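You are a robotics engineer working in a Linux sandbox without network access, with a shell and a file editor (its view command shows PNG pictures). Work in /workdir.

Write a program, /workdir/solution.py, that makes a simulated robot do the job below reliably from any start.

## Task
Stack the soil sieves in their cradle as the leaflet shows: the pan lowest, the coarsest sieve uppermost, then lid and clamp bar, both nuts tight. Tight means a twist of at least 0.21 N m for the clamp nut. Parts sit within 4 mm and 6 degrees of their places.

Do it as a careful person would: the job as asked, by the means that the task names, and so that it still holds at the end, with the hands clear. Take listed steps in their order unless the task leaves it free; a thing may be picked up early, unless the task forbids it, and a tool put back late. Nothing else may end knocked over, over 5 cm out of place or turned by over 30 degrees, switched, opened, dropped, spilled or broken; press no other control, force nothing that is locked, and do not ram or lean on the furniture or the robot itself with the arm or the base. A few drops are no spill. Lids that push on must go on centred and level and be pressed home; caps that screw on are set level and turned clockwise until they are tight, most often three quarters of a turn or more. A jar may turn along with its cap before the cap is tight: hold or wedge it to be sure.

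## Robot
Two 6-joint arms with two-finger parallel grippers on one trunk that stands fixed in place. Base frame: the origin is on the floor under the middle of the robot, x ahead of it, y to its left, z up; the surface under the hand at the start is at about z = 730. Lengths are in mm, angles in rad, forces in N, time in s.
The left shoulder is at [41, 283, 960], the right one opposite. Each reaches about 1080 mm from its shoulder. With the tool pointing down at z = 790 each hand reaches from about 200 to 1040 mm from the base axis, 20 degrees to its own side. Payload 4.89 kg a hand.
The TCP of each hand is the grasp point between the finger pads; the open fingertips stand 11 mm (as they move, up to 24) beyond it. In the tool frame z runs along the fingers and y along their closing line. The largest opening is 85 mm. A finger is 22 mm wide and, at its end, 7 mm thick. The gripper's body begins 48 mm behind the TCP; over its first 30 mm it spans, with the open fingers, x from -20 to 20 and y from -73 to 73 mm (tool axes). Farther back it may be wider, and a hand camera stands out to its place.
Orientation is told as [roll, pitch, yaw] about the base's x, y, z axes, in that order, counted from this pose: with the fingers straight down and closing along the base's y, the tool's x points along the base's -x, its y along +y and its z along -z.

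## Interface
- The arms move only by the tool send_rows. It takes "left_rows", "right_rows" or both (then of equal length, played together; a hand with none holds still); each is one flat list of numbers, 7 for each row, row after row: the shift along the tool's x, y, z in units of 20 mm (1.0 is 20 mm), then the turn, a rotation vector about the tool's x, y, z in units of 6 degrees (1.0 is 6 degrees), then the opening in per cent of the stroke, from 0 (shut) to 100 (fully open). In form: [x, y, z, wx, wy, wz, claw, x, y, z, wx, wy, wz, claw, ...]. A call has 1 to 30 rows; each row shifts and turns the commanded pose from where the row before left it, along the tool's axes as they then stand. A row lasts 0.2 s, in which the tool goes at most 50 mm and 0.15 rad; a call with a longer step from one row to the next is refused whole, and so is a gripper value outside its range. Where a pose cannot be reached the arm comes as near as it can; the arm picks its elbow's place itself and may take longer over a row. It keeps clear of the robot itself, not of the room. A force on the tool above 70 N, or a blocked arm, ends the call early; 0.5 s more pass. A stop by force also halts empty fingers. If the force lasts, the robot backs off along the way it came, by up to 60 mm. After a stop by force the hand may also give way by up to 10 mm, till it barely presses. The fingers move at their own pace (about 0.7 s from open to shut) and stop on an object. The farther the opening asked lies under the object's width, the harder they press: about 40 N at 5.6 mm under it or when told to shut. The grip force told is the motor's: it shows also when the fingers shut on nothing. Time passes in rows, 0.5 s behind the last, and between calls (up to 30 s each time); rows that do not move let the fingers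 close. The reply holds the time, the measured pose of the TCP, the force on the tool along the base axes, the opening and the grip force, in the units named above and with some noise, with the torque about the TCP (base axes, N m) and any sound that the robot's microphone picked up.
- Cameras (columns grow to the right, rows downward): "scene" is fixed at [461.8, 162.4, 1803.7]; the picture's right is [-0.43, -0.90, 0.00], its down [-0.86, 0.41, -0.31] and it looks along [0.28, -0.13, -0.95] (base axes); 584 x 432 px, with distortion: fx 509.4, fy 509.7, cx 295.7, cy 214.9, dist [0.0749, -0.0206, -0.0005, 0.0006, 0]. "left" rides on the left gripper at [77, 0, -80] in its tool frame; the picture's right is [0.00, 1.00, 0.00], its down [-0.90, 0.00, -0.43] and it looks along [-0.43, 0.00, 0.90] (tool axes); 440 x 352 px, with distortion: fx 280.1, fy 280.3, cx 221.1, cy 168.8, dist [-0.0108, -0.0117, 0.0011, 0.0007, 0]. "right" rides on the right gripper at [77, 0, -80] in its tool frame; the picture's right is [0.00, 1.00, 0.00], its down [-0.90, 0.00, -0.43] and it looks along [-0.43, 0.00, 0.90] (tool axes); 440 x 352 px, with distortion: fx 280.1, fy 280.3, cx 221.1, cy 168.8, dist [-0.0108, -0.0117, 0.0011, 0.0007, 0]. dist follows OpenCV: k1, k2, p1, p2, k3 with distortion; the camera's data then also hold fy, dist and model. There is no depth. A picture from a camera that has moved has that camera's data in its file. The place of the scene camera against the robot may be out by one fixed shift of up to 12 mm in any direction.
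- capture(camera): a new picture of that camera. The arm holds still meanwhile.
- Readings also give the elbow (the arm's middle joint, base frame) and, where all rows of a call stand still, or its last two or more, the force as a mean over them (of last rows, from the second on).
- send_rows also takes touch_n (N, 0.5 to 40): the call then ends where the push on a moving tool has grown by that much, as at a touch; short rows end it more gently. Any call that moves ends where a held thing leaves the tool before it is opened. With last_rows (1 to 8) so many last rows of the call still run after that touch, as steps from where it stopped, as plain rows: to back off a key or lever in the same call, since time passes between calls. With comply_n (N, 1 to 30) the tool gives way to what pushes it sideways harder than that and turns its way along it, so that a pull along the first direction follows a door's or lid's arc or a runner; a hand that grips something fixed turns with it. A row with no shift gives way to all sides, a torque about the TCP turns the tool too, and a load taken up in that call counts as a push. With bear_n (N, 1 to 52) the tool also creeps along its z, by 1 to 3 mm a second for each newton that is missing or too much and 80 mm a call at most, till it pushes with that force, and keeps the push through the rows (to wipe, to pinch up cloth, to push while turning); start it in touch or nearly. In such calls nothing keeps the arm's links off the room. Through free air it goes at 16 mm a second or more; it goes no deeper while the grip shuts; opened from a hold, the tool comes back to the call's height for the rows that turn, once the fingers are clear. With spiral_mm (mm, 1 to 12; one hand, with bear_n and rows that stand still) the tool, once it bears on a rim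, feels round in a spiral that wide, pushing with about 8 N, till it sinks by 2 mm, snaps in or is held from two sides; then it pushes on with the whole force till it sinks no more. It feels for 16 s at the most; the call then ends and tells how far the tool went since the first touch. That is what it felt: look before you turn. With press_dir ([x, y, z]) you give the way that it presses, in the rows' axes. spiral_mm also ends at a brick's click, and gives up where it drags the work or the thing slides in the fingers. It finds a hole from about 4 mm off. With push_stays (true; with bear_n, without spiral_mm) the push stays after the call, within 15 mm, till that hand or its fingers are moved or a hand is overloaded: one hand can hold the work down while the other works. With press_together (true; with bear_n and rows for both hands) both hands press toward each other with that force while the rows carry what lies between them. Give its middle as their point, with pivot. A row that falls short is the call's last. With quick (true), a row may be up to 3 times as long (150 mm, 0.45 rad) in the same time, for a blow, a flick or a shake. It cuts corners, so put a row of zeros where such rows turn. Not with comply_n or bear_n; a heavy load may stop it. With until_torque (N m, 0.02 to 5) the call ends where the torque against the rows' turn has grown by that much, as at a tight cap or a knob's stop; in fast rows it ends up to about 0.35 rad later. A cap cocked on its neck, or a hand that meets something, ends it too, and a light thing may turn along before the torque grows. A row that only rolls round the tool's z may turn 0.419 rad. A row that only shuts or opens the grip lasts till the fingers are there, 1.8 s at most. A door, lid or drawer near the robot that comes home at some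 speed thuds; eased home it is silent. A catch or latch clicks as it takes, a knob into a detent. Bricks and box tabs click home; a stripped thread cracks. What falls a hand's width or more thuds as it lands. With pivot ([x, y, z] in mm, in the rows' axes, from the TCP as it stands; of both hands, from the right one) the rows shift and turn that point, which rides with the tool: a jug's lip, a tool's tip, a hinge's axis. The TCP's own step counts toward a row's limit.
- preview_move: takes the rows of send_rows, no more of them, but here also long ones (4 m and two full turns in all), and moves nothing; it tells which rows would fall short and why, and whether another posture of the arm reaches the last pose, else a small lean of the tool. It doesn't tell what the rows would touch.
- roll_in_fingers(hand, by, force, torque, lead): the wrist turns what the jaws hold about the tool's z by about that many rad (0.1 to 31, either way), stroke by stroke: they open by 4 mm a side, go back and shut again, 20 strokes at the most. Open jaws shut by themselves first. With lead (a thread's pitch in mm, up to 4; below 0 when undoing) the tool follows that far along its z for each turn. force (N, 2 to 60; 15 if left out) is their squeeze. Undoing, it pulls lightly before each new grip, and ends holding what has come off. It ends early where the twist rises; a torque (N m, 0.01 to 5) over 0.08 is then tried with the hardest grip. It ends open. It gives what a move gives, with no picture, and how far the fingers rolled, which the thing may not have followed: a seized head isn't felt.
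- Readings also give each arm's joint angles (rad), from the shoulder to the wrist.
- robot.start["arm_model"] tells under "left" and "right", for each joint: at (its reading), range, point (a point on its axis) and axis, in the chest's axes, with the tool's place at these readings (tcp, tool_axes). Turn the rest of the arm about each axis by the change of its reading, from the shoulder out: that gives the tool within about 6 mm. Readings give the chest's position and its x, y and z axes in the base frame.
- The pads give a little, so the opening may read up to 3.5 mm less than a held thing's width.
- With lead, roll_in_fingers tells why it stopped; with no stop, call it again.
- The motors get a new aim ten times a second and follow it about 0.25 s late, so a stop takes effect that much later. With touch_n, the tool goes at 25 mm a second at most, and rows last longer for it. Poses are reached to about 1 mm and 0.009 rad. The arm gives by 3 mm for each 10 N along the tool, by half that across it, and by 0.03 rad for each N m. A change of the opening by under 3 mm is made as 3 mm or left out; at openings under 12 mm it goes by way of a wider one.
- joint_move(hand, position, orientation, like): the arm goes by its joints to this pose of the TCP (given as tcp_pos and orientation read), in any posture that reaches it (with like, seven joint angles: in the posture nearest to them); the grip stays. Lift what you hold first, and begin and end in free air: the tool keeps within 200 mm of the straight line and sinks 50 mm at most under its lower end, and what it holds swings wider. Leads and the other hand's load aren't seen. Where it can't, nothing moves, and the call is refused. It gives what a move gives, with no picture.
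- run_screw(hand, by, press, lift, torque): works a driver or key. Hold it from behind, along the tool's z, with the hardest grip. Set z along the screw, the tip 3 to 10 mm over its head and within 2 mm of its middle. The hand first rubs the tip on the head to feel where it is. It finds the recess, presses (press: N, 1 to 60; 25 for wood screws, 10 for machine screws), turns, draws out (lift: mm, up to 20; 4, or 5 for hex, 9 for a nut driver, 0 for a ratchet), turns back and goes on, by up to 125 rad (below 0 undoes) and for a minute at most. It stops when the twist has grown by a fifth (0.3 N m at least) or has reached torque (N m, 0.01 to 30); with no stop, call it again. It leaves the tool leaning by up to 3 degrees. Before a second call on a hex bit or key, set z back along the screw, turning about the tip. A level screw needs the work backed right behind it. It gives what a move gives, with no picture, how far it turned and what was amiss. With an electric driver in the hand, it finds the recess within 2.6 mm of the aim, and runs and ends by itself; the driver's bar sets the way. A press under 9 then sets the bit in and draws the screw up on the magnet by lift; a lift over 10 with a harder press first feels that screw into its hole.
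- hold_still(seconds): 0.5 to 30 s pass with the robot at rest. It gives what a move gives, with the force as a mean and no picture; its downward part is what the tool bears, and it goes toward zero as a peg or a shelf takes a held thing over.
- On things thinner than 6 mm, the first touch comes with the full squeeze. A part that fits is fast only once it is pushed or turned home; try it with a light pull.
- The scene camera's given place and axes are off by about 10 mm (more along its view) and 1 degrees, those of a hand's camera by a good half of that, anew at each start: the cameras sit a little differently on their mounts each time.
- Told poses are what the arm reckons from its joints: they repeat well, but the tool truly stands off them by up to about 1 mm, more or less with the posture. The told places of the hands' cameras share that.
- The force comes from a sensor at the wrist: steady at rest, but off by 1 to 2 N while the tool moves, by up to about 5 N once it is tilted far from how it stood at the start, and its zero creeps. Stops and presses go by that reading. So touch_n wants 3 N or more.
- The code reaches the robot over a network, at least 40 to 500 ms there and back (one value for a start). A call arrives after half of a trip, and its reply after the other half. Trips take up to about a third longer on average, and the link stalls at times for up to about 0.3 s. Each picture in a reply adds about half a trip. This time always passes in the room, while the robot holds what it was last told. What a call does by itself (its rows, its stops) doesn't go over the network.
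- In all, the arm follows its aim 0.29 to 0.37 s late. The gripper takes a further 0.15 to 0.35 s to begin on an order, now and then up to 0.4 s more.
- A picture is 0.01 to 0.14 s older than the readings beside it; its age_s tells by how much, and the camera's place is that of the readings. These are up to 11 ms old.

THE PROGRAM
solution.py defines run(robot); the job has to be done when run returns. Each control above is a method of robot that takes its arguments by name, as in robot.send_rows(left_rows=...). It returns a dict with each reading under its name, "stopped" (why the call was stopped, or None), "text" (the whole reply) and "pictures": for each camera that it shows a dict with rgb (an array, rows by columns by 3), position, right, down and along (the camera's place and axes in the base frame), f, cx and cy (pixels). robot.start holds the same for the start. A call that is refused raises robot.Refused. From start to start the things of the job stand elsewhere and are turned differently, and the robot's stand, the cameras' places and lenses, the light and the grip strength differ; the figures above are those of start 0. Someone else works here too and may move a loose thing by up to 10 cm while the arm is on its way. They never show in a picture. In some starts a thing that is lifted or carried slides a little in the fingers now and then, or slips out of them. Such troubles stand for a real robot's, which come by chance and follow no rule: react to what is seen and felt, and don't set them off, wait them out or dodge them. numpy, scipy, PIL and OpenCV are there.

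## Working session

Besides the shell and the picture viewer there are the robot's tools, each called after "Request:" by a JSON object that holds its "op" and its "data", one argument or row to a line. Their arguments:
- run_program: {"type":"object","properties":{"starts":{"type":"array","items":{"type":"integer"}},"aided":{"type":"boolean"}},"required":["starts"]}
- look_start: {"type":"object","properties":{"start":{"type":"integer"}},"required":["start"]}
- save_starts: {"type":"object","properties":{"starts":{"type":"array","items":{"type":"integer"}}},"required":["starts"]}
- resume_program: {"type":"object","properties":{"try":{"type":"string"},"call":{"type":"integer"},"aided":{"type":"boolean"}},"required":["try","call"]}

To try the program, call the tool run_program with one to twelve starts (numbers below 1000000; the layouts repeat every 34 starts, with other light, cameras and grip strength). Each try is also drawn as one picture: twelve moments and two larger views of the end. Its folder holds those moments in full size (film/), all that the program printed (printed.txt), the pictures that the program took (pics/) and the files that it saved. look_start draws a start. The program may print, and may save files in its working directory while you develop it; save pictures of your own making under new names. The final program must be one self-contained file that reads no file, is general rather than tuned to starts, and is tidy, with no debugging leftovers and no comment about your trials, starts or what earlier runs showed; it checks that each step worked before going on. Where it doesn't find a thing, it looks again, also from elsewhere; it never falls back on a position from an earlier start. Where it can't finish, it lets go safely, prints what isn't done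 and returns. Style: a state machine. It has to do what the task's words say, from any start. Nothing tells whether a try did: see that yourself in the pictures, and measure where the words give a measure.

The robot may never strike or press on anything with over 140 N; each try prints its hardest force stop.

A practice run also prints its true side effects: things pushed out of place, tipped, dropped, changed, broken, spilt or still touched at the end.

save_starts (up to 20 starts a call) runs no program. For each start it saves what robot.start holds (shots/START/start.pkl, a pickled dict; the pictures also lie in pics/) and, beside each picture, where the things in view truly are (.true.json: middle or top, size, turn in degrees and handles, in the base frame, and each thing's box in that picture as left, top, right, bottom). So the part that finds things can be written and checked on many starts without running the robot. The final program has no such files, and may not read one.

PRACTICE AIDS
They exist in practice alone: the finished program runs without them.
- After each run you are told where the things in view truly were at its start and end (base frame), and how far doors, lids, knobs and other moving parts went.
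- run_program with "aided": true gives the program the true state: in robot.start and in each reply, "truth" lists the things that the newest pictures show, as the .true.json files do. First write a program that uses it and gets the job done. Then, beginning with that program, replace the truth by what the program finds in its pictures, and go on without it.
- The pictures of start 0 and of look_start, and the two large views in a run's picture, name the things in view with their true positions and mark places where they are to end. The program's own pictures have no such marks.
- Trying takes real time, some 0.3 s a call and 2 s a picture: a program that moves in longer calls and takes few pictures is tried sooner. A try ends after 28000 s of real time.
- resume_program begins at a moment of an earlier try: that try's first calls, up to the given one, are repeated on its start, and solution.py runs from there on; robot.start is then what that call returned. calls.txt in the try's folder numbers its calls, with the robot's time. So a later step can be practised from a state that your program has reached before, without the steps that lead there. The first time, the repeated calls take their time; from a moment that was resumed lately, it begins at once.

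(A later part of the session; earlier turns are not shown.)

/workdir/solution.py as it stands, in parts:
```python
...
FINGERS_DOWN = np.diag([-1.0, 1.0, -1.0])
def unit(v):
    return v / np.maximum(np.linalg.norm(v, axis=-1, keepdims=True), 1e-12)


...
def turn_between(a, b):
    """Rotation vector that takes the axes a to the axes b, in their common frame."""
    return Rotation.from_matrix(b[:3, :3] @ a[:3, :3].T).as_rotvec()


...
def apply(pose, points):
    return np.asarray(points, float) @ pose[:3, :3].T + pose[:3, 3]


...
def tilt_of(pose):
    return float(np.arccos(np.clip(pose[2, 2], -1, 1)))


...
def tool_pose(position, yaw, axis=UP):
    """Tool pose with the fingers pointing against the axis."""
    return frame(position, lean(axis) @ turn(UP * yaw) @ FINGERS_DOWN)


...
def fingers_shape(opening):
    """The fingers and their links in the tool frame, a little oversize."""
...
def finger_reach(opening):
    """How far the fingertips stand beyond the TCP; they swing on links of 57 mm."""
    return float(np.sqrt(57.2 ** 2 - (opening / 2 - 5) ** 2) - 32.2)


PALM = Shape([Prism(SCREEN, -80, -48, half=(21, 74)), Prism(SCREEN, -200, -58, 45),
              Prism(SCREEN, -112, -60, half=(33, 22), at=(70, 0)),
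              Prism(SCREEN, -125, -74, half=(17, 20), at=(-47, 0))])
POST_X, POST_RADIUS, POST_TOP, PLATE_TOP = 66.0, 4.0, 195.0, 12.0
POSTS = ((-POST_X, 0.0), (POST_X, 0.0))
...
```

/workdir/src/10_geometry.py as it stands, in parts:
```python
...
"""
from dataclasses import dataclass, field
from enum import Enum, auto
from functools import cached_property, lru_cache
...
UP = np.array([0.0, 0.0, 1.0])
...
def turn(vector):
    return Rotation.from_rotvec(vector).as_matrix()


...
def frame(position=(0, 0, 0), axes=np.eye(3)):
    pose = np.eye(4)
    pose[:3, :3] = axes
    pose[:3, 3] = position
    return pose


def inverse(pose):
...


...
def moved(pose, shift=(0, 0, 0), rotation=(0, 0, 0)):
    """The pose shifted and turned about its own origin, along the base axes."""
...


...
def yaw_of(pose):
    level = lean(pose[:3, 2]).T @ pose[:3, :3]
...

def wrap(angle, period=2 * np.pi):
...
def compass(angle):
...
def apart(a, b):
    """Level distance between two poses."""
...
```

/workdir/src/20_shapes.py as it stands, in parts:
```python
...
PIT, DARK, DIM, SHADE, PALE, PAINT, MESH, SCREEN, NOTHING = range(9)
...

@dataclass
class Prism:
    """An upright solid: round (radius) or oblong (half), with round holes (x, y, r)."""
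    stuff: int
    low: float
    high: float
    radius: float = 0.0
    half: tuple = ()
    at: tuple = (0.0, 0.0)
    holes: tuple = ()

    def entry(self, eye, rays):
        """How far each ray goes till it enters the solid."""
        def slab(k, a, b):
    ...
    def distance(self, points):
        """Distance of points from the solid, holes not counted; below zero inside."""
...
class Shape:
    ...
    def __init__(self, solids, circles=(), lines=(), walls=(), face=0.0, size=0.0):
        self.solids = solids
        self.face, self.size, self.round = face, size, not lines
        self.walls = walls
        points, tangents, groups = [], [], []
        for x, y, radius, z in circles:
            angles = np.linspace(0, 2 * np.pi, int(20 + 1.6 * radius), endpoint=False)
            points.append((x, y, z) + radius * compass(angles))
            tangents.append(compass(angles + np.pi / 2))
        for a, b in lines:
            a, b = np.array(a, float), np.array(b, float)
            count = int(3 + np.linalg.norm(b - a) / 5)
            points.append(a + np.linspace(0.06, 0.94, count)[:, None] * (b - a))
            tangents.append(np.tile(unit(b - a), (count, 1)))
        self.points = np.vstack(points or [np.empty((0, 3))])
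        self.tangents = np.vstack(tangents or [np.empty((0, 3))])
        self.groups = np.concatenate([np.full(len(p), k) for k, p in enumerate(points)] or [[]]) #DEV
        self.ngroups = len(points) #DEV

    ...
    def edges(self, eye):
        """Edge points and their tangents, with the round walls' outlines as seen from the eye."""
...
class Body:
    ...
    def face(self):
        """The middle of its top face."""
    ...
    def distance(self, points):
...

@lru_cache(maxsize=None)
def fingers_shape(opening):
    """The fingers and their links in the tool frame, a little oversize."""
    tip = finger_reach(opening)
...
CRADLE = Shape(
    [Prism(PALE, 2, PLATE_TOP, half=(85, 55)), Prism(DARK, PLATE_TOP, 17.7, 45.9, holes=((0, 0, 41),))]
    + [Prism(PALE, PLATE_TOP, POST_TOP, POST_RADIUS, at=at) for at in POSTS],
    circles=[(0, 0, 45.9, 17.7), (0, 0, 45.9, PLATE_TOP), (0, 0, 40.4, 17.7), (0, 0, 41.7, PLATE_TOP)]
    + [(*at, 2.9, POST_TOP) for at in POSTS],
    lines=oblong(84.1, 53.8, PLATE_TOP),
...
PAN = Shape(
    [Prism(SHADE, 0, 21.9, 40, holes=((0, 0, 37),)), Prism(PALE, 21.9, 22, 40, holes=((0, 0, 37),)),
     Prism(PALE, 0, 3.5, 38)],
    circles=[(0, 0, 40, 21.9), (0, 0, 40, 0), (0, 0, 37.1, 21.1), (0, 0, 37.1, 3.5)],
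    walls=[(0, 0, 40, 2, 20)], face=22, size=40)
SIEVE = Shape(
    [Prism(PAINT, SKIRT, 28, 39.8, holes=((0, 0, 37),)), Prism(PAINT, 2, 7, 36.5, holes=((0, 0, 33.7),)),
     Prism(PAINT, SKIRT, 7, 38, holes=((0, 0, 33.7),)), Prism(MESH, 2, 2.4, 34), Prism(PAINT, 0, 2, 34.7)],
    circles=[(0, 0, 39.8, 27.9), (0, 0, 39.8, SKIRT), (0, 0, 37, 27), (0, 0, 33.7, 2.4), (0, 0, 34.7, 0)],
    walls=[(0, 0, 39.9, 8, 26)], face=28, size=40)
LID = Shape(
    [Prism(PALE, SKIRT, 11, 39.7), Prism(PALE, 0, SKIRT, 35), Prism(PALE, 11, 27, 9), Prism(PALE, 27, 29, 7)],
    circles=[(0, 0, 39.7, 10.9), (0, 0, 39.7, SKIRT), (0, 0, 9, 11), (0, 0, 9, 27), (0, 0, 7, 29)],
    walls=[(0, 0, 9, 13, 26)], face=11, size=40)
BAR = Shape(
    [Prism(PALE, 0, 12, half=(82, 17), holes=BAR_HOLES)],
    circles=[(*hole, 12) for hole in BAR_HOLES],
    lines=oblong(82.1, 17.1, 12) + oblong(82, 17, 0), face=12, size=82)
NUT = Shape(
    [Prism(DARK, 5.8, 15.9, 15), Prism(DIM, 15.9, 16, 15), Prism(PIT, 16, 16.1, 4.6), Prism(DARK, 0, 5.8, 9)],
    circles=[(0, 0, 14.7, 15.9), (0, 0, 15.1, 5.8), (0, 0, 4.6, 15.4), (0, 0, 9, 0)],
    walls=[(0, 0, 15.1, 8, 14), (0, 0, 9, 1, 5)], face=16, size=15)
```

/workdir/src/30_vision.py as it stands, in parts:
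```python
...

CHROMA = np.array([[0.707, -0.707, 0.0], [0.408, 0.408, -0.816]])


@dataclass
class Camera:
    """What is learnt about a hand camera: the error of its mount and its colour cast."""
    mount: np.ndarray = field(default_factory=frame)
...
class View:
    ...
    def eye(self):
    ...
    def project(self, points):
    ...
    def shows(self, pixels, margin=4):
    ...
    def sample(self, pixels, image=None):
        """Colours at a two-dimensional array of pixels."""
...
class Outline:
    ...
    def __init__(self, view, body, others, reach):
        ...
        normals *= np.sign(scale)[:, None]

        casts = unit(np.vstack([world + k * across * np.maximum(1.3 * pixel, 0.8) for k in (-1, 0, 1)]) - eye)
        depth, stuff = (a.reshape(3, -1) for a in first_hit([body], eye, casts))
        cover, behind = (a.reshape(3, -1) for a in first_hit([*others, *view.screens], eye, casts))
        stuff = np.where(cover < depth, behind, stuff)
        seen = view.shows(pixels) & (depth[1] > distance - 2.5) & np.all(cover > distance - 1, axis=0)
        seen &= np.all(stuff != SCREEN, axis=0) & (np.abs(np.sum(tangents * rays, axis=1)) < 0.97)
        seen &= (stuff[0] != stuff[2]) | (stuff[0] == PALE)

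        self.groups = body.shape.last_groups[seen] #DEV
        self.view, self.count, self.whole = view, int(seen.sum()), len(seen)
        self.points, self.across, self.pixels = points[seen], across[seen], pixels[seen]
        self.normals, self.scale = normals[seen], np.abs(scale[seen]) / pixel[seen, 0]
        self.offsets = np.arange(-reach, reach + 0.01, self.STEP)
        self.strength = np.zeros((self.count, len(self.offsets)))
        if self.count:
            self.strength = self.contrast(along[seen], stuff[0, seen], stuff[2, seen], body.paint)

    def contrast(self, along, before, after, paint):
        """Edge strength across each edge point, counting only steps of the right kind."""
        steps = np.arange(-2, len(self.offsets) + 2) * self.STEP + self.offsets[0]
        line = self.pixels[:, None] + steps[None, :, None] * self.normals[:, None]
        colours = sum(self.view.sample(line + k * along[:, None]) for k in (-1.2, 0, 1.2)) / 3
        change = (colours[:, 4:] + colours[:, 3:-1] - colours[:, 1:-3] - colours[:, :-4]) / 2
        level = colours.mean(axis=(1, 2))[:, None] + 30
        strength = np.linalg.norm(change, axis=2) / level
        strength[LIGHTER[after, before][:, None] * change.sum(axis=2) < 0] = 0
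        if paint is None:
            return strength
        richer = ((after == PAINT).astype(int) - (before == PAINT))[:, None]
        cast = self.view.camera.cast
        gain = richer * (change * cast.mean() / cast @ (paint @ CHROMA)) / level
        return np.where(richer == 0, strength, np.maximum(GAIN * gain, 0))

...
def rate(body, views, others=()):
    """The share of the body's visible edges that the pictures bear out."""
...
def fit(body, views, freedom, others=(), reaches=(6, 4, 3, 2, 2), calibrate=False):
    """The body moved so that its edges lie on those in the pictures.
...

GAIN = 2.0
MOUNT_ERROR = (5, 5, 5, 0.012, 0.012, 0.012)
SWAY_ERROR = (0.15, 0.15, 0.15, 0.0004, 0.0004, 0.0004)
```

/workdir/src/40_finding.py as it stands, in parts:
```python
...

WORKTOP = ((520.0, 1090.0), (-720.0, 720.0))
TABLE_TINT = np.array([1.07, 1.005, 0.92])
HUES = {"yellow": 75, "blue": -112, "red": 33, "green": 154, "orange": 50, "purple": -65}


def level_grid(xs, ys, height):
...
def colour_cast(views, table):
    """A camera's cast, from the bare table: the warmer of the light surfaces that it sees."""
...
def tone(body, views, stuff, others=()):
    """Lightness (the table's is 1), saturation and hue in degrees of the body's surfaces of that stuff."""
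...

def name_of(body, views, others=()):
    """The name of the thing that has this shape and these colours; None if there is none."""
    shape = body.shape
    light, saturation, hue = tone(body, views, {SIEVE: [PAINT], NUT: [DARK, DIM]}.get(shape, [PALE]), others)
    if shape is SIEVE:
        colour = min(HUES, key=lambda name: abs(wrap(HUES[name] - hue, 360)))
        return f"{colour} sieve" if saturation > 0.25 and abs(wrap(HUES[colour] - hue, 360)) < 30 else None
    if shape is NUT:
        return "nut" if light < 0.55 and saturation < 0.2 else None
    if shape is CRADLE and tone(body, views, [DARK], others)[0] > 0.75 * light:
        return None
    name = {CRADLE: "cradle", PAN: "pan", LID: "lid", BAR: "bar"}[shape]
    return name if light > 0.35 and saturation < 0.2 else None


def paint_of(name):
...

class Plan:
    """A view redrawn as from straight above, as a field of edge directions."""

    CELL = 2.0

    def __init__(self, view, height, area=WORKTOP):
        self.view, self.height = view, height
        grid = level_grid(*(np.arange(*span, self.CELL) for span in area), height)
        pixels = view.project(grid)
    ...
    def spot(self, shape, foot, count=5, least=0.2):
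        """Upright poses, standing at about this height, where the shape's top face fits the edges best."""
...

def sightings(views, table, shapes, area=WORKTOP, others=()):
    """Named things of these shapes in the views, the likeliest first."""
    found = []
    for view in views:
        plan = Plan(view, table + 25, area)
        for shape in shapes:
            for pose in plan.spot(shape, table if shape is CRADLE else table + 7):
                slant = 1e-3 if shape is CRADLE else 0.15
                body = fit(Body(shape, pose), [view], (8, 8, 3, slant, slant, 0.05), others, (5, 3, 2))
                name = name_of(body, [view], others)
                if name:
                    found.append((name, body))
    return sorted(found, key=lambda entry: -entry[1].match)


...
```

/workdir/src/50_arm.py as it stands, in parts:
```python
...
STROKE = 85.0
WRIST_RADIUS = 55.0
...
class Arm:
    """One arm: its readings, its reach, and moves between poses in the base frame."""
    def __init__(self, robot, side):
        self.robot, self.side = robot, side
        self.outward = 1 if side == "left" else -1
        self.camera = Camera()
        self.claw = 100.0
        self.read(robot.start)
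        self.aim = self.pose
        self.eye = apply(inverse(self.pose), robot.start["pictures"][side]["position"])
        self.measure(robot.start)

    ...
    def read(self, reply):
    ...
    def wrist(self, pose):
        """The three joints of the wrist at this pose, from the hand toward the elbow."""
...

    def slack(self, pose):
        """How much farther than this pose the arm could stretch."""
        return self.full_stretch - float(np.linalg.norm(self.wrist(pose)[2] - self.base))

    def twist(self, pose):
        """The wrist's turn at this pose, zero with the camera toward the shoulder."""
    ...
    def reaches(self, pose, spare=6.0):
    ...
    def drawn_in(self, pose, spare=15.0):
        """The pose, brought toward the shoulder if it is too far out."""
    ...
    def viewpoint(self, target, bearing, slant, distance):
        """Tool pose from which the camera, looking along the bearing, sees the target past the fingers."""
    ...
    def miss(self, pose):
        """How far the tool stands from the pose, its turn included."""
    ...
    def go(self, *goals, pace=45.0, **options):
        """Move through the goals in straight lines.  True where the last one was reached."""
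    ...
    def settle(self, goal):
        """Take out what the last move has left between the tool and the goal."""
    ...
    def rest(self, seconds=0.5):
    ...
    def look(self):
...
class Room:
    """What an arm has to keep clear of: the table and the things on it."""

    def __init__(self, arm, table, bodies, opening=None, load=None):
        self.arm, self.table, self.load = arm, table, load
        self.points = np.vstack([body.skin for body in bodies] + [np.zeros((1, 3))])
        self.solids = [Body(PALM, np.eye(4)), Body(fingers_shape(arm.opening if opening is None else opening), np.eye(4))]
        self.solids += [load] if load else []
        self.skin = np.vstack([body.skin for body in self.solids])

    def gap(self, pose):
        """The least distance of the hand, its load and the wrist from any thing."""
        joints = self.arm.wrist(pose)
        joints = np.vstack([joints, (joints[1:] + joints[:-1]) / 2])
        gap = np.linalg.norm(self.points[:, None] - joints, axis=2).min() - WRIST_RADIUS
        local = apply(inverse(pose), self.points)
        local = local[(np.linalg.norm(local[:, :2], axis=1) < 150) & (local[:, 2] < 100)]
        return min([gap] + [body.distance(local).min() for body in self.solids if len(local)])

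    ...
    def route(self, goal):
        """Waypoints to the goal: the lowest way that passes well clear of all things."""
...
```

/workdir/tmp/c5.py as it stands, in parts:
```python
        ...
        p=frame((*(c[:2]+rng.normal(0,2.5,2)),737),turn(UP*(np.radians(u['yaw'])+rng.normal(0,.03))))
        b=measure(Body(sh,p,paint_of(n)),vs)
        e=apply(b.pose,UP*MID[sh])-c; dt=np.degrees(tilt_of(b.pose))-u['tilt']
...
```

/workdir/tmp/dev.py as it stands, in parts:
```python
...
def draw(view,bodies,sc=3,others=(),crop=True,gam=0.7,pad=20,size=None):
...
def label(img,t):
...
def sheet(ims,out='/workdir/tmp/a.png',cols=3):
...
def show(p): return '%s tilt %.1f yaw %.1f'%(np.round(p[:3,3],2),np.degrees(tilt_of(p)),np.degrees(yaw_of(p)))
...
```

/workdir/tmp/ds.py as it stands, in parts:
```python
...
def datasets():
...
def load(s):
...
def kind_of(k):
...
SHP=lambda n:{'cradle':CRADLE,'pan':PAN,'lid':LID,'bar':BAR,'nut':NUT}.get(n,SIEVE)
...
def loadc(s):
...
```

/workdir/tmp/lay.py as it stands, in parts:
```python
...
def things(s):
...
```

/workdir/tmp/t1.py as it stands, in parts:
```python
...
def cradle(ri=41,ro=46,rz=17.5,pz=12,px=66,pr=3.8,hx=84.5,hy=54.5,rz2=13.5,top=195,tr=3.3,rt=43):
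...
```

```bash
cd /workdir && python3 - <<'E'
p='src/10_geometry.py'; s=open(p).read()
s=s.replace("from dataclasses import dataclass, field\n","from collections import Counter\nfrom dataclasses import dataclass, field\n").replace("lru_cache\n","lru_cache\nfrom itertools import product\n")
open(p,'w').write(s)

p='src/20_shapes.py'; s=open(p).read()
s=s.replace('''@dataclass
class Body:
    """A shape at a pose; paint is the direction of its colour among the chroma axes."""
    shape: Shape
    pose: np.ndarray
    paint: np.ndarray = None
    match: float = 0.0

    def at(self, pose):
        return Body(self.shape, pose, self.paint, self.match)

    @property
    def skin(self):''','''@dataclass(eq=False)
class Body:
    """A shape at a pose; match is the share of its edges that the last pictures bore out."""
    shape: Shape
    pose: np.ndarray
    name: str = ""
    match: float = 0.0

    def at(self, pose):
        return Body(self.shape, pose, self.name, self.match)

    @property
    def skin(self):''')
s=s.replace("points, tangents, groups = [], [], []","points, tangents = [], []")
s='\n'.join(l for l in s.split('\n') if '#DEV' not in l)
open(p,'w').write(s)

p='src/30_vision.py'; s=open(p).read()
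s='\n'.join(l for l in s.split('\n') if '#DEV' not in l)
s=s.replace("stuff[2, seen], body.paint)","stuff[2, seen], HUES.get(body.name))").replace("def contrast(self, along, before, after, paint):","def contrast(self, along, before, after, hue):")
s=s.replace("if paint is None:","if hue is None:").replace("(paint @ CHROMA)","(compass(np.radians(hue))[:2] @ CHROMA)").replace("np.maximum(GAIN * gain, 0)","np.maximum(2 * gain, 0)")
s=s.replace('''

GAIN = 2.0
MOUNT_ERROR = (5, 5, 5, 0.012, 0.012, 0.012)
SWAY_ERROR = (0.15, 0.15, 0.15, 0.0004, 0.0004, 0.0004)
''','')
s=s.replace('''CHROMA = np.array([[0.707, -0.707, 0.0], [0.408, 0.408, -0.816]])
''','''CHROMA = np.array([[0.707, -0.707, 0.0], [0.408, 0.408, -0.816]])
HUES = {"yellow sieve": 75, "blue sieve": -112, "red sieve": 33,
        "green sieve": 154, "orange sieve": 50, "purple sieve": -65}
MOUNT_ERROR = (5, 5, 5, 0.012, 0.012, 0.012)
SWAY_ERROR = (0.15, 0.15, 0.15, 0.0004, 0.0004, 0.0004)
''')
s=s.replace("self.view, self.count, self.whole = view, int(seen.sum()), len(seen)","self.view, self.count = view, int(seen.sum())")
s=s.replace("seen &= (stuff[0] != stuff[2]) | (stuff[0] == PALE)","seen &= (stuff[0] != stuff[2]) | (stuff[0] == PALE)")
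open(p,'w').write(s)

p='src/40_finding.py'; s=open(p).read()
s='\n'.join(l for l in s.split('\n') if '#DEV' not in l)
s=s.replace('HUES = {"yellow": 75, "blue": -112, "red": 33, "green": 154, "orange": 50, "purple": -65}\n','')
a=s.index("def name_of"); b=s.index("class Plan")
s=s[:a]+'''def name_of(body, views, others=()):
    """The name of the thing that has this shape and these colours; None if there is none."""
    shape = body.shape
    stuff = {SIEVE: [PAINT], NUT: [DARK, DIM], PAN: [SHADE]}.get(shape, [PALE])
    light, saturation, hue = tone(body, views, stuff, others)
    if shape is SIEVE:
        name = min(HUES, key=lambda name: abs(wrap(HUES[name] - hue, 360)))
        return name if saturation > 0.25 and abs(wrap(HUES[name] - hue, 360)) < 30 else None
    if shape is NUT:
        return "nut" if light < 0.55 and saturation < 0.2 else None
    name = {CRADLE: "cradle", PAN: "pan", LID: "lid", BAR: "bar"}[shape]
    return name if light > 0.3 and saturation < 0.2 else None


'''+s[b:]
a=s.index("def sightings")
s=s[:a]+'''def sightings(views, foot, shapes, area, others=()):
    """Named bodies of these shapes that single views suggest, the likeliest first."""
    found = []
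    for view in views:
        plan = Plan(view, foot + 18, area)
        for shape in shapes:
            slant = 1e-3 if shape is CRADLE else 0.15
            for pose in plan.spot(shape, foot):
                body = fit(Body(shape, pose), [view], (8, 8, 3, slant, slant, 0.05), others, (5, 3, 2))
                body.name = name_of(body, [view], others)
                found += [body] if body.name else []
    return sorted(found, key=lambda body: -body.match)


def around(place, reach):
    return [(c - reach, c + reach) for c in place[:2]]


def overlap(a, b):
    """Whether two bodies claim the same place."""
    hulls = [cv2.convexHull(body.skin[:, :2].astype(np.float32)) for body in (a, b)]
    common = cv2.intersectConvexConvex(*hulls)[0]
    return abs(a.face[2] - b.face[2]) < 20 and common > 0.3 * min(map(cv2.contourArea, hulls))


def identify(views, foot, names, known, area=WORKTOP):
    """Those of the named parts that the views show standing at about this height."""
    wanted, found = Counter(names), []
    seen = sightings(views, foot, {shape_of(name) for name in names}, area, known)
    for rank in ([SIEVE], [BAR, PAN, LID], [NUT]):
        candidates = []
        for body in seen:
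            if body.shape in rank and wanted[body.name] and not any(overlap(body, b) for b in known + found):
                if not any(b.name == body.name and apart(b.pose, body.pose) < 20 for b in candidates):
                    candidates.append(body)
        trials = []
        for body in candidates[:14]:
            showing = [view for view in views if view.shows(view.project(body.face), 12)]
            if showing:
                body = measure(body, showing, known + found, 6)
                if body.match > 0.35 and name_of(body, showing, known + found) == body.name:
                    trials.append((body.match - 0.2 * (len(showing) == 1), body))
        for _, body in sorted(trials, key=lambda trial: -trial[0]):
            if wanted[body.name] and not any(overlap(body, b) for b in known + found):
                wanted[body.name] -= 1
                found.append(body)
    return found


def calibrate(cradle, views):
    """Fit the cradle and the mount of the camera that took these views; return the cradle."""
    camera, trials = views[0].camera, []
    before = camera.mount
    for shift in [np.zeros(3), *(12 * np.eye(3)), *(-12 * np.eye(3))]:
        camera.mount = moved(before, shift)
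        for view in views:
            view.sway = np.eye(4)
        body = fit(cradle, views, (10, 10, 6, 1e-3, 1e-3, 0.05), reaches=(16, 12, 9, 6, 4, 3, 2, 2), calibrate=True)
        trials.append((body, camera.mount))
        if min(rate(body, [view]) for view in views) > 0.72:
            break
    body, camera.mount = max(trials, key=lambda trial: trial[0].match)
    height = TABLE if abs(body.pose[2, 3] - TABLE) < 4 else body.pose[2, 3]
    level = frame((*body.pose[:2, 3], height), turn(UP * yaw_of(body.pose)))
    return fit(body.at(level), views, (5, 5, 0.01, 1e-5, 1e-5, 0.05), calibrate=True)


def measure(body, views, others=(), reach=12):
    """The body fitted to the views, from whichever of several slants fits best."""
    shape = body.shape
    if shape is CRADLE:
        return fit(body, views, (8, 8, 1e-3, 1e-5, 1e-5, 0.05), others, (reach, 8, 6, 4, 3, 2, 2))
    freedom = (8, 8, 8, 0.2, 0.2, 0.1)
    middle = frame(UP * 0.75 * shape.face)
    slants = [np.zeros(3), *(compass(np.arange(6) * np.pi / 3) * (0.6 if shape is NUT else 0.22))]
    trials = [fit(body.at(moved(body.pose @ middle, rotation=slant) @ inverse(middle)), views, freedom, others,
                  (reach, 0.7 * reach, 5, 3, 2)) for slant in slants]
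    best = max(trials, key=lambda trial: trial.match)
    trials = [fit(best.at(best.pose @ frame(UP * rise)), views, freedom, others, (3, 2, 2)) for rise in (0, -2.5, 2.5)]
    return max(trials, key=lambda trial: trial.match)


class Ground:
    """Where the views show bare table, as against boards, things and the floor beyond its edges."""

    CELL = 4.0

    def __init__(self, views, table, cradle):
        grid = level_grid(*(np.arange(*span, self.CELL) for span in WORKTOP), table)
        bare = (cradle.distance(grid.reshape(-1, 3) + 6 * UP) < 8).reshape(grid.shape[:2])
        for view in views:
            pixels = view.project(grid)
            colours = cv2.blur(view.sample(pixels), (2, 2)) / view.camera.cast
            light = colours.mean(axis=2) + 1e-3
            tint = np.linalg.norm(colours / light[..., None] - TABLE_TINT, axis=2)
            bare |= view.shows(pixels) & (light > 0.5) & (tint < 0.065)
        bare = cv2.morphologyEx(bare.astype(np.uint8), cv2.MORPH_CLOSE, np.ones((5, 5)))
        self.width = self.CELL * cv2.distanceTransform(np.pad(bare, 1), cv2.DIST_L2, 3)

    def room(self, points):
        """How far the bare table reaches round each point."""
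        cells = np.round((points[:, :2] - np.array(WORKTOP)[:, 0]) / self.CELL).astype(int) + 1
        return self.width[tuple(np.clip(cells, 0, np.array(self.width.shape) - 1).T)]
'''
s=s.replace("WORKTOP = (","TABLE = 730.0\nWORKTOP = (")
open(p,'w').write(s)
open('src/20_shapes.py','a').write('''

def shape_of(name):
    return {"cradle": CRADLE, "pan": PAN, "lid": LID, "bar": BAR, "nut": NUT}.get(name, SIEVE)
''')
s=open('tmp/c5.py').read().replace("paint_of(n)","n"); open('tmp/c5.py','w').write(s)
E
cat > tmp/c8.py <<'E'
exec(open('/workdir/tmp/ds.py').read())
NAMES=['pan',*HUES,'lid','bar','nut','nut']; ims=[]
PO=pickle.load(open('/workdir/tmp/poses.pkl','rb'))
for s in map(int,sys.argv[1:]) if sys.argv[1:] else sorted(datasets()):
    d=loadc(s); vs=d['V']('survey'); t0=time.time()
    cr=Body(CRADLE,PO[s]['sieve cradle'],'cradle')
    c2=sightings(vs,730,[CRADLE],WORKTOP)
    F=identify(vs,737,NAMES,[cr]); o=[]
    for b in F:
        e=min(np.linalg.norm(b.face-Body(b.shape,p).face) for k,p in PO[s].items() if kind_of(k)==b.name)
        o.append('%s %.2f%s'%(b.name[:3],b.match,' ERR%d'%e if e>4 else ''))
    print(s,len(F),'%.0fs'%(time.time()-t0),' '.join(o),'| cradle',[(round(b.match,2),int(apart(b.pose,cr.pose))) for b in c2 if apart(b.pose,cr.pose)>20][:1],round(c2[0].match,2))
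    g=Ground(vs,730,cr); im=cv2.cvtColor(np.clip(g.width*2+(g.width>0)*80,0,255).astype(np.uint8)[::-1,::-1],cv2.COLOR_GRAY2BGR); ims.append(label(im,s))
sheet(ims,cols=4)
E
python3 tmp/c8.py
```

```text
1 11 30s blu 0.86 ora 0.85 gre 0.85 yel 0.84 red 0.82 pur 0.82 bar 0.92 pan 0.78 lid 0.72 nut 0.89 nut 0.78 | cradle [(0.37, 206)] 0.91
2 11 25s red 0.82 ora 0.82 pur 0.80 blu 0.80 gre 0.77 yel 0.83 bar 0.79 lid 0.70 pan 0.64 nut 0.87 nut 0.84 | cradle [(0.41, 223)] 0.92
3 11 29s yel 0.89 red 0.84 gre 0.84 ora 0.84 blu 0.76 pur 0.83 bar 0.91 pan 0.79 lid 0.74 nut 0.92 nut 0.91 | cradle [(0.42, 340)] 0.93
5 11 31s gre 0.84 yel 0.83 ora 0.81 blu 0.81 pur 0.81 red 0.78 bar 0.91 pan 0.77 lid 0.69 nut 0.87 nut 0.87 | cradle [(0.35, 353)] 0.92
6 11 28s ora 0.85 yel 0.84 blu 0.84 red 0.83 gre 0.83 pur 0.79 bar 0.84 pan 0.74 lid 0.73 nut 0.92 nut 0.85 | cradle [(0.42, 195)] 0.94
8 11 26s yel 0.87 red 0.85 ora 0.83 blu 0.80 gre 0.78 pur 0.74 bar 0.79 lid 0.69 pan 0.66 nut 0.91 nut 0.88 | cradle [(0.45, 436)] 0.91
10 11 31s gre 0.85 yel 0.83 ora 0.82 red 0.80 blu 0.76 pur 0.81 bar 0.92 pan 0.80 lid 0.75 nut 0.91 nut 0.84 | cradle [(0.41, 221)] 0.9
12 11 31s yel 0.85 blu 0.83 ora 0.83 red 0.82 pur 0.76 gre 0.75 bar 0.85 lid 0.70 pan 0.69 nut 0.89 nut 0.82 | cradle [(0.38, 317)] 0.9
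14 11 28s yel 0.84 gre 0.84 red 0.83 ora 0.80 blu 0.78 pur 0.79 bar 0.93 pan 0.75 lid 0.69 nut 0.89 nut 0.81 | cradle [(0.36, 201)] 0.92
15 11 28s yel 0.87 ora 0.84 red 0.83 gre 0.83 blu 0.82 pur 0.70 bar 0.84 pan 0.75 lid 0.78 nut 0.92 nut 0.91 | cradle [(0.39, 373)] 0.89
16 11 26s yel 0.84 blu 0.83 pur 0.81 red 0.81 ora 0.79 gre 0.78 bar 0.89 pan 0.73 lid 0.70 nut 0.90 nut 0.90 | cradle [(0.43, 304)] 0.94
18 11 26s yel 0.87 blu 0.87 ora 0.84 red 0.84 pur 0.82 gre 0.79 bar 0.85 pan 0.76 lid 0.72 nut 0.90 nut 0.90 | cradle [(0.34, 452)] 0.92
21 11 24s yel 0.87 ora 0.86 red 0.83 gre 0.77 blu 0.75 pur 0.83 lid 0.69 pan 0.68 bar 0.50 ERR511 nut 0.88 nut 0.79 | cradle [(0.36, 399)] 0.93
23 11 30s red 0.88 yel 0.87 ora 0.84 gre 0.81 blu 0.79 pur 0.88 bar 0.91 pan 0.78 lid 0.62 ERR629 nut 0.91 nut 0.90 | cradle [(0.4, 415)] 0.92
```

View /workdir/tmp/a.png

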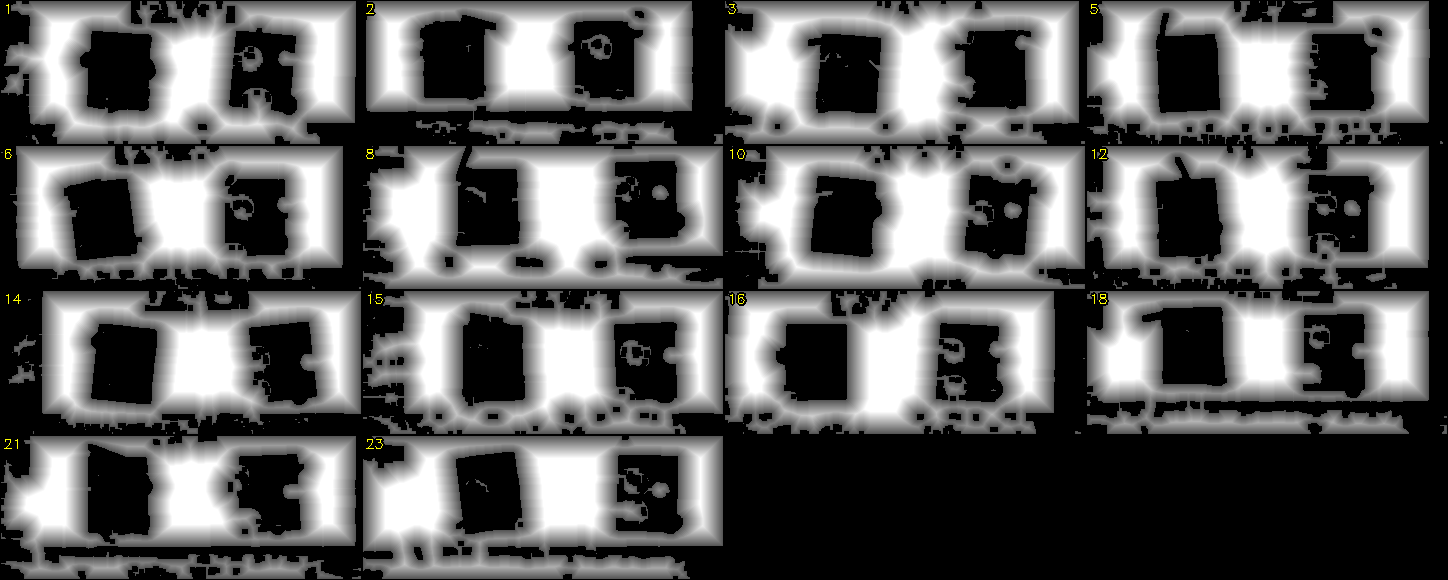

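```bash
cd /workdir && cat > tmp/c9.py <<'E'
exec(open('/workdir/tmp/ds.py').read())
PO=pickle.load(open('/workdir/tmp/poses.pkl','rb')); ims=[]
for s,n,k in ((21,'bar','clamp bar'),(23,'lid','sieve lid')):
    d=loadc(s); vs=d['V']('survey'); cr=Body(CRADLE,PO[s]['sieve cradle'],'cradle'); t=Body(SHP(n),PO[s][k],n)
    print(s,show(t.pose),[round(rate(t,[v]),2) for v in vs if v.shows(v.project(t.face),12)])
    ims+=[label(draw(v,[t],3,size=300,pad=30),'true') for v in vs if v.shows(v.project(t.face),12)][:2]
    for b in sightings(vs,737,[SHP(n)],WORKTOP,[cr]):
        sw=[v for v in vs if v.shows(v.project(b.face),12)]
        if b.match<.4 or not sw or any(overlap(b,Body(SHP(kind_of(q)),p)) for q,p in PO[s].items() if q!=k): continue
        m=measure(b,sw,[cr],6); print('  ',show(b.pose),'%.2f'%b.match,len(sw),'->',show(m.pose),'%.2f'%m.match,name_of(m,sw))
        if apart(b.pose,t.pose)>100 and m.match>.48 and len(ims)%4: ims+=[label(draw(sw[0],[m],3,size=300,pad=30),'false')]
sheet(ims,cols=4)
E
python3 tmp/c9.py
```

```text
21 [1003.68  301.64  742.22] tilt 23.0 yaw -114.9 [0.57, 0.6, 0.71, 0.68]
   [1005.43  301.02  737.27] tilt 2.2 yaw 67.2 0.56 4 -> [1004.19  299.8   738.35] tilt 5.0 yaw 65.9 0.50 bar
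   [1004.67  299.58  736.97] tilt 1.9 yaw 70.4 0.51 4 -> [1004.08  299.25  738.15] tilt 5.3 yaw 65.5 0.50 bar
   [629.09 399.32 735.77] tilt 3.5 yaw 89.6 0.43 2 -> [631.52 399.37 734.21] tilt 12.4 yaw 89.3 0.40 bar
   [918.36 360.31 737.04] tilt 9.8 yaw 0.6 0.42 4 -> [918.72 353.84 739.08] tilt 18.0 yaw 1.7 0.35 bar
23 [ 736.67 -518.75  737.79] tilt 0.2 yaw 124.0 [0.73]
   [ 737.51 -519.04  736.96] tilt 1.1 yaw -0.0 0.74 1 -> [ 737.74 -519.09  736.55] tilt 1.2 yaw -0.1 0.74 lid
   [ 737.64 -519.01  737.71] tilt 1.1 yaw -0.0 0.70 1 -> [ 737.77 -519.1   736.49] tilt 1.2 yaw -0.1 0.74 lid
```

View /workdir/tmp/a.png

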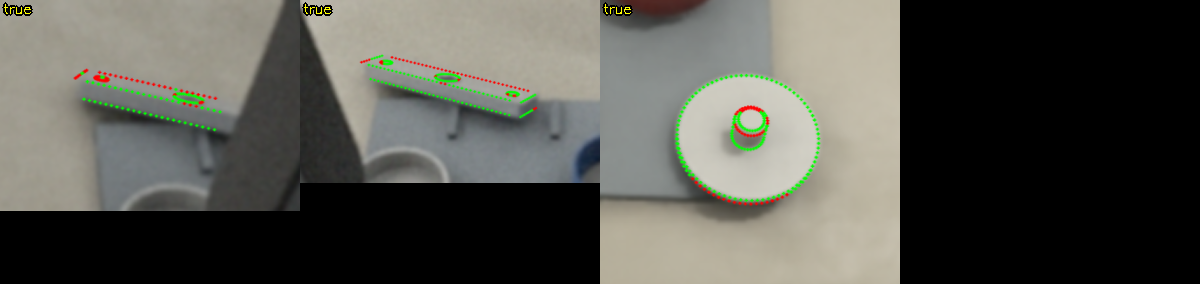

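```bash
cd /workdir && python3 - <<'E'
p='src/40_finding.py'; s=open(p).read()
s=s.replace("    return abs(a.face[2] - b.face[2]) < 20 and common > 0.3","    return common > 0.3").replace("body.match - 0.2 * (len","body.match - 0.1 * (len")
s=s.replace('''    slants = [np.zeros(3), *(compass(np.arange(6) * np.pi / 3) * (0.6 if shape is NUT else 0.22))]
''','''    slants = [np.zeros(3), *(compass(np.arange(6) * np.pi / 3) * (0.6 if shape is NUT else 0.22))]
    if shape is BAR:
        slants = [body.pose[:3, :2] @ tip for tip in product((0, -0.35, 0.35), (0, -0.1, 0.1))]
''')
open(p,'w').write(s)

p='src/50_arm.py'; s=open(p).read()
s=s.replace('''    def slack(self, pose):''','''    def limb(self, pose):
        """Points along the wrist and the forearm at this pose."""
        joints = self.wrist(pose)
        back = self.base - joints[2]
        rise = np.arccos(min(np.linalg.norm(back) / self.full_stretch, 1))
        forearm = turn(unit(np.cross(back, UP)) * rise) @ unit(back)
        return np.vstack([joints, (joints[1:] + joints[:-1]) / 2, joints[2] + np.outer((60, 120, 180, 240), forearm)])

    def slack(self, pose):''')
s=s.replace('''        joints = self.arm.wrist(pose)
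        joints = np.vstack([joints, (joints[1:] + joints[:-1]) / 2])
        gap = np.linalg.norm(self.points[:, None] - joints, axis=2).min() - WRIST_RADIUS
''','''        gap = np.linalg.norm(self.tall[:, None] - self.arm.limb(pose), axis=2).min() - WRIST_RADIUS
''')
s=s.replace('''        self.solids = [Body(PALM''','''        self.tall = self.points[self.points[:, 2] > self.points[:, 2].max() - 100]
        self.solids = [Body(PALM''')
s=s.replace('''        self.claw = 100.0
        self.read(robot.start)
''','''        self.read(robot.start)
        self.claw = min(100 * self.opening / STROKE, 100.0)
''')
s=s.replace("self.arm, self.table, self.load = arm, table, load","self.arm, self.table = arm, table")
s=s.replace('''        self.solids = [Body(PALM, np.eye(4)), Body(fingers_shape(arm.opening if opening is None else opening), np.eye(4))]
''','''        self.solids = [Body(PALM, np.eye(4)), Body(fingers_shape(opening), np.eye(4))]
''').replace("def __init__(self, arm, table, bodies, opening=None, load=None):","def __init__(self, arm, table, bodies, opening, load=None):")
open(p,'w').write(s)
E
cat > src/60_planning.py <<'E'


# ---------------------------------------------------------------- planning

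FINGER_HALF_WIDTH = 11.0
LEAFLET_FOOT, LEAFLET_LEAN = 985.0, 0.36


@dataclass(frozen=True)
class Hold:
    """How a part is taken; heights count from its underside."""
    width: float     # between the pads
    opening: float   # of the fingers before and after
    middle: float    # height of the place that the pads press
    depth: float     # how far the fingertips pass that place
    floor: float     # least height of the fingertips
    sight: float     # camera distance for measuring the part
    hover: float     # height over its seat from which it is lined up
    entry: float     # height over its seat from which it is felt in


HOLDS = {PAN: Hold(80, 85, 16, 7, 7.5, 170, 22, 10), SIEVE: Hold(80, 85, 18, 8, 8.5, 170, 22, 10),
         LID: Hold(18, 40, 21, 7, 12.5, 170, 22, 10), BAR: Hold(34, 56, 7, 6, 1, 200, 38, 29),
         NUT: Hold(30, 50, 11, 6, 1, 145, 20, 10)}


def overreach(pose, subject, table):
    """How far the hand passes into the place where the leaflet may stand behind the subject."""
    foot = max(LEAFLET_FOOT, subject.skin[:, 0].max() + 24)
    points = apply(pose, PALM.skin)
    return max(float(np.max(points[:, 0] - LEAFLET_LEAN * (points[:, 2] - table))) - foot, 0.0)


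def fingertips(opening):
    """The outer corners of the fingertips in the tool frame."""
    return np.array(list(product((-FINGER_HALF_WIDTH, FINGER_HALF_WIDTH), (-opening / 2 - 7, opening / 2 + 7),
                                 [finger_reach(opening)])))


def grips(part):
    """Tool poses that take the part by its sides, each with its awkwardness.

    The tool may pitch about the closing line; on the bar it may also lean across it.
    """
    hold, round_part = HOLDS[part.shape], part.shape.round
    tips = np.vstack([fingertips(hold.width), fingertips(hold.opening)])
    lowest = part.skin[:, 2].min() + 1
    for yaw, pitch, roll in product(range(0, 360, 15 if round_part else 180), range(-45, 46, 5),
                                    [0] if round_part else range(-32, 33, 4)):
        angles = np.radians([yaw, roll, pitch])
        pose = part.pose @ frame(UP * hold.middle, Rotation.from_euler("ZXY", angles).as_matrix() @ FINGERS_DOWN)
        spare = hold.middle - hold.floor - FINGER_HALF_WIDTH * abs(np.sin(angles[2]))
        above = apply(pose, tips - UP * finger_reach(hold.width))[:, 2].min() - lowest
        depth = min(hold.depth, spare / np.cos(angles[2]), above / max(-pose[2, 2], 0.1))
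        if depth > (2 if roll else 3):
            yield (abs(pitch) + 3 * abs(roll) + 2 * (hold.depth - depth),
                   pose @ frame(UP * (depth - finger_reach(hold.width))))


def backed(pose, distance):
    return pose @ frame(UP * -distance)


def choose_grip(room, part, approach, shunned=()):
    """The handiest grip that the arm reaches clear of other things; None if there is none."""
    arm, options = room.arm, []
    for cost, pose in grips(part):
        ends = (pose, backed(pose, approach))
        if all(arm.reaches(end, 4) for end in ends) and apply(pose, PALM.skin)[:, 2].min() > room.table + 25:
            cost += 6 * abs(arm.twist(pose)) + 20 * np.arccos(-pose[2, 2]) + 0.5 * max(20 - arm.slack(pose), 0)
            cost += 25 * sum(np.linalg.norm(turn_between(pose, other)) < 0.2 for other in shunned)
            options.append((cost + 3 * overreach(pose, part, room.table), ends))
    best, least = None, np.inf
    for cost, ends in sorted(options, key=lambda option: option[0]):
        if cost > least:
            break
        gap = min(map(room.gap, ends))
        cost += 3 * max(12 - gap, 0)
        if gap > 0 and cost < least:
            best, least = ends[0], cost
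    return best


def choose_placing(room, held, seats, rise):
    """The handiest tool pose that puts the held part on one of the seats from straight above."""
    arm, options = room.arm, []
    for seat in seats:
        for spin in np.radians(range(0, 360, 5 if held.shape.round else 180)):
            pose = seat @ frame(axes=turn(UP * spin)) @ inverse(held.pose)
            way = [moved(pose, UP * height) for height in np.linspace(0, rise, int(2 + rise / 40))]
            if all(arm.reaches(step, 3) for step in way) and apply(pose, PALM.skin)[:, 2].min() > room.table + 25:
                gap = min(map(room.gap, way))
                cost = 3 * abs(arm.twist(pose)) - min(gap, 25) + 0.5 * max(20 - arm.slack(way[-1]), 0)
                options += [(cost, pose)] if gap > 4 else []
    return min(options, key=lambda option: option[0])[1] if options else None


def seated_from(pose, held, seat):
    """The tool pose nearest to this one that has the held part on the seat."""
    spin = yaw_of(pose @ held.pose) - yaw_of(seat)
    spin = spin if held.shape.round else np.pi * np.round(spin / np.pi)
    return seat @ frame(axes=turn(UP * spin)) @ inverse(held.pose)


def towed(cradle, end, way):
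    """The cradle's poses as the post at one end is drawn along a straight way; the rest trails behind."""
    post, yaw, poses = apply(cradle.pose, (end * POST_X, 0, 0)), yaw_of(cradle.pose), []
    count = int(np.ceil(np.linalg.norm(way) / 10))
    for k in range(1, count + 1):
        yaw += end * np.cross(compass(np.array(yaw)), way / count)[2] / 175
        poses.append(frame(post + way * k / count - end * POST_X * compass(np.array(yaw)), turn(UP * yaw)))
    return poses


def post_grip(cradle, end, yaw):
    """Tool pose that takes a post low down, from the robot's side."""
    axis = UP * np.cos(0.84) - compass(np.array(yaw)) * np.sin(0.84)
    return tool_pose(apply(cradle.pose, (end * POST_X, 0, 52)) + 14 * axis, yaw, axis)
E
cat > src/70_job.py <<'E'


# --------------------------------------------------------------------- job

# The leaflet's order, with the height of each part's underside over the table.
STEPS = (("pan", 12), ("yellow sieve", 28), ("blue sieve", 50), ("red sieve", 72), ("green sieve", 94),
         ("orange sieve", 116), ("purple sieve", 138), ("lid", 160), ("bar", 171), ("nut", 183), ("nut", 183))
NUT_PERCH, THREAD_PITCH, NUT_TORQUE = POST_TOP - 4.5, 1.25, 0.3
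CARRY_HEIGHT, APPROACH, LEAST_MATCH = 242.0, 35.0, 0.45

# Survey stations (x, y outward, lean) and directions of view (bearing, slant in degrees).
STATIONS = ((620, 470, 0), (620, 190, 0), (810, 190, 0.2), (810, 470, 0.2))
ALL_ROUND = ((-110, 18), (-55, 38), (0, 18), (0, 48), (55, 38), (110, 18))
THREE_SIDES = ((-65, 30), (0, 42), (65, 30))
TWO_SIDES = ((-65, 28), (65, 28))


class State(Enum):
    SURVEY = auto()
    CALIBRATE = auto()
    TAKE_STOCK = auto()
    CHOOSE = auto()
    DRAW_CRADLE = auto()
    INSPECT = auto()
    SEARCH = auto()
    GRASP = auto()
    CARRY = auto()
    LINE_UP = auto()
    SET_DOWN = auto()
    SET_ASIDE = auto()
    SCREW = auto()
    CHECK = auto()
    RETIGHTEN = auto()
    RECOVER = auto()
    FINISH = auto()
    END = auto()


# How often a state may be entered for one step of the leaflet.
PATIENCE = {State.SURVEY: 5, State.DRAW_CRADLE: 4, State.LINE_UP: 40, State.SET_DOWN: 30}


class Upset(Exception):
    """A move was stopped, or the part left the fingers."""


class Job:
    """The state machine: each state is the method of that name, and returns the next state."""

    def __init__(self, robot):
        self.robot = robot
        self.arms = [Arm(robot, "left"), Arm(robot, "right")]
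        self.arm = self.arms[0]      # the arm at work; the other one is parked
        self.table = TABLE
        self.cradle = None
        self.stack = []              # parts that were seen to be seated
        self.loose = []              # parts that lie about
        self.part = None             # the part in the works
        self.held = None             # that part in the tool frame, while it is held
        self.laid = None             # that part in the cradle, till it is checked
        self.seat = self.goal = None
        self.overview, self.close_views = [], []
        self.ground = self.extent = None
        self.misses, self.shunned = 0, []
        self.tight = False
        self.visits = Counter()

    def run(self):
        state = State.SURVEY
        while state is not State.END:
            self.visits[state, len(self.stack)] += 1
            if self.visits[state, len(self.stack)] > PATIENCE.get(state, 14):
                print(f"giving up: no progress in {state.name}")
                state = State.FINISH
            try:
                state = getattr(self, state.name.lower())()
            except (Upset, self.robot.Refused) as trouble:
                print(f"{state.name}: {trouble}")
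                state = State.END if state is State.FINISH else State.RECOVER
        left = [name for name, _ in STEPS[len(self.stack):]] + ["tightening"] * (not self.tight)
        print("not done: " + ", ".join(left) if left else "done: the sieves are stacked and clamped")

    # Getting about.

    def bodies(self, without=None):
        return [body for body in (self.cradle, self.laid, *self.stack, *self.loose) if body and body is not without]

    def room(self, opening=None, without=None, arm=None):
        """The arm's room as it stands, or else that of the bare hand at this opening."""
        arm = arm or self.arm
        if opening is None:
            return Room(arm, self.table, self.bodies(without), arm.opening, self.held)
        return Room(arm, self.table, self.bodies(without), opening)

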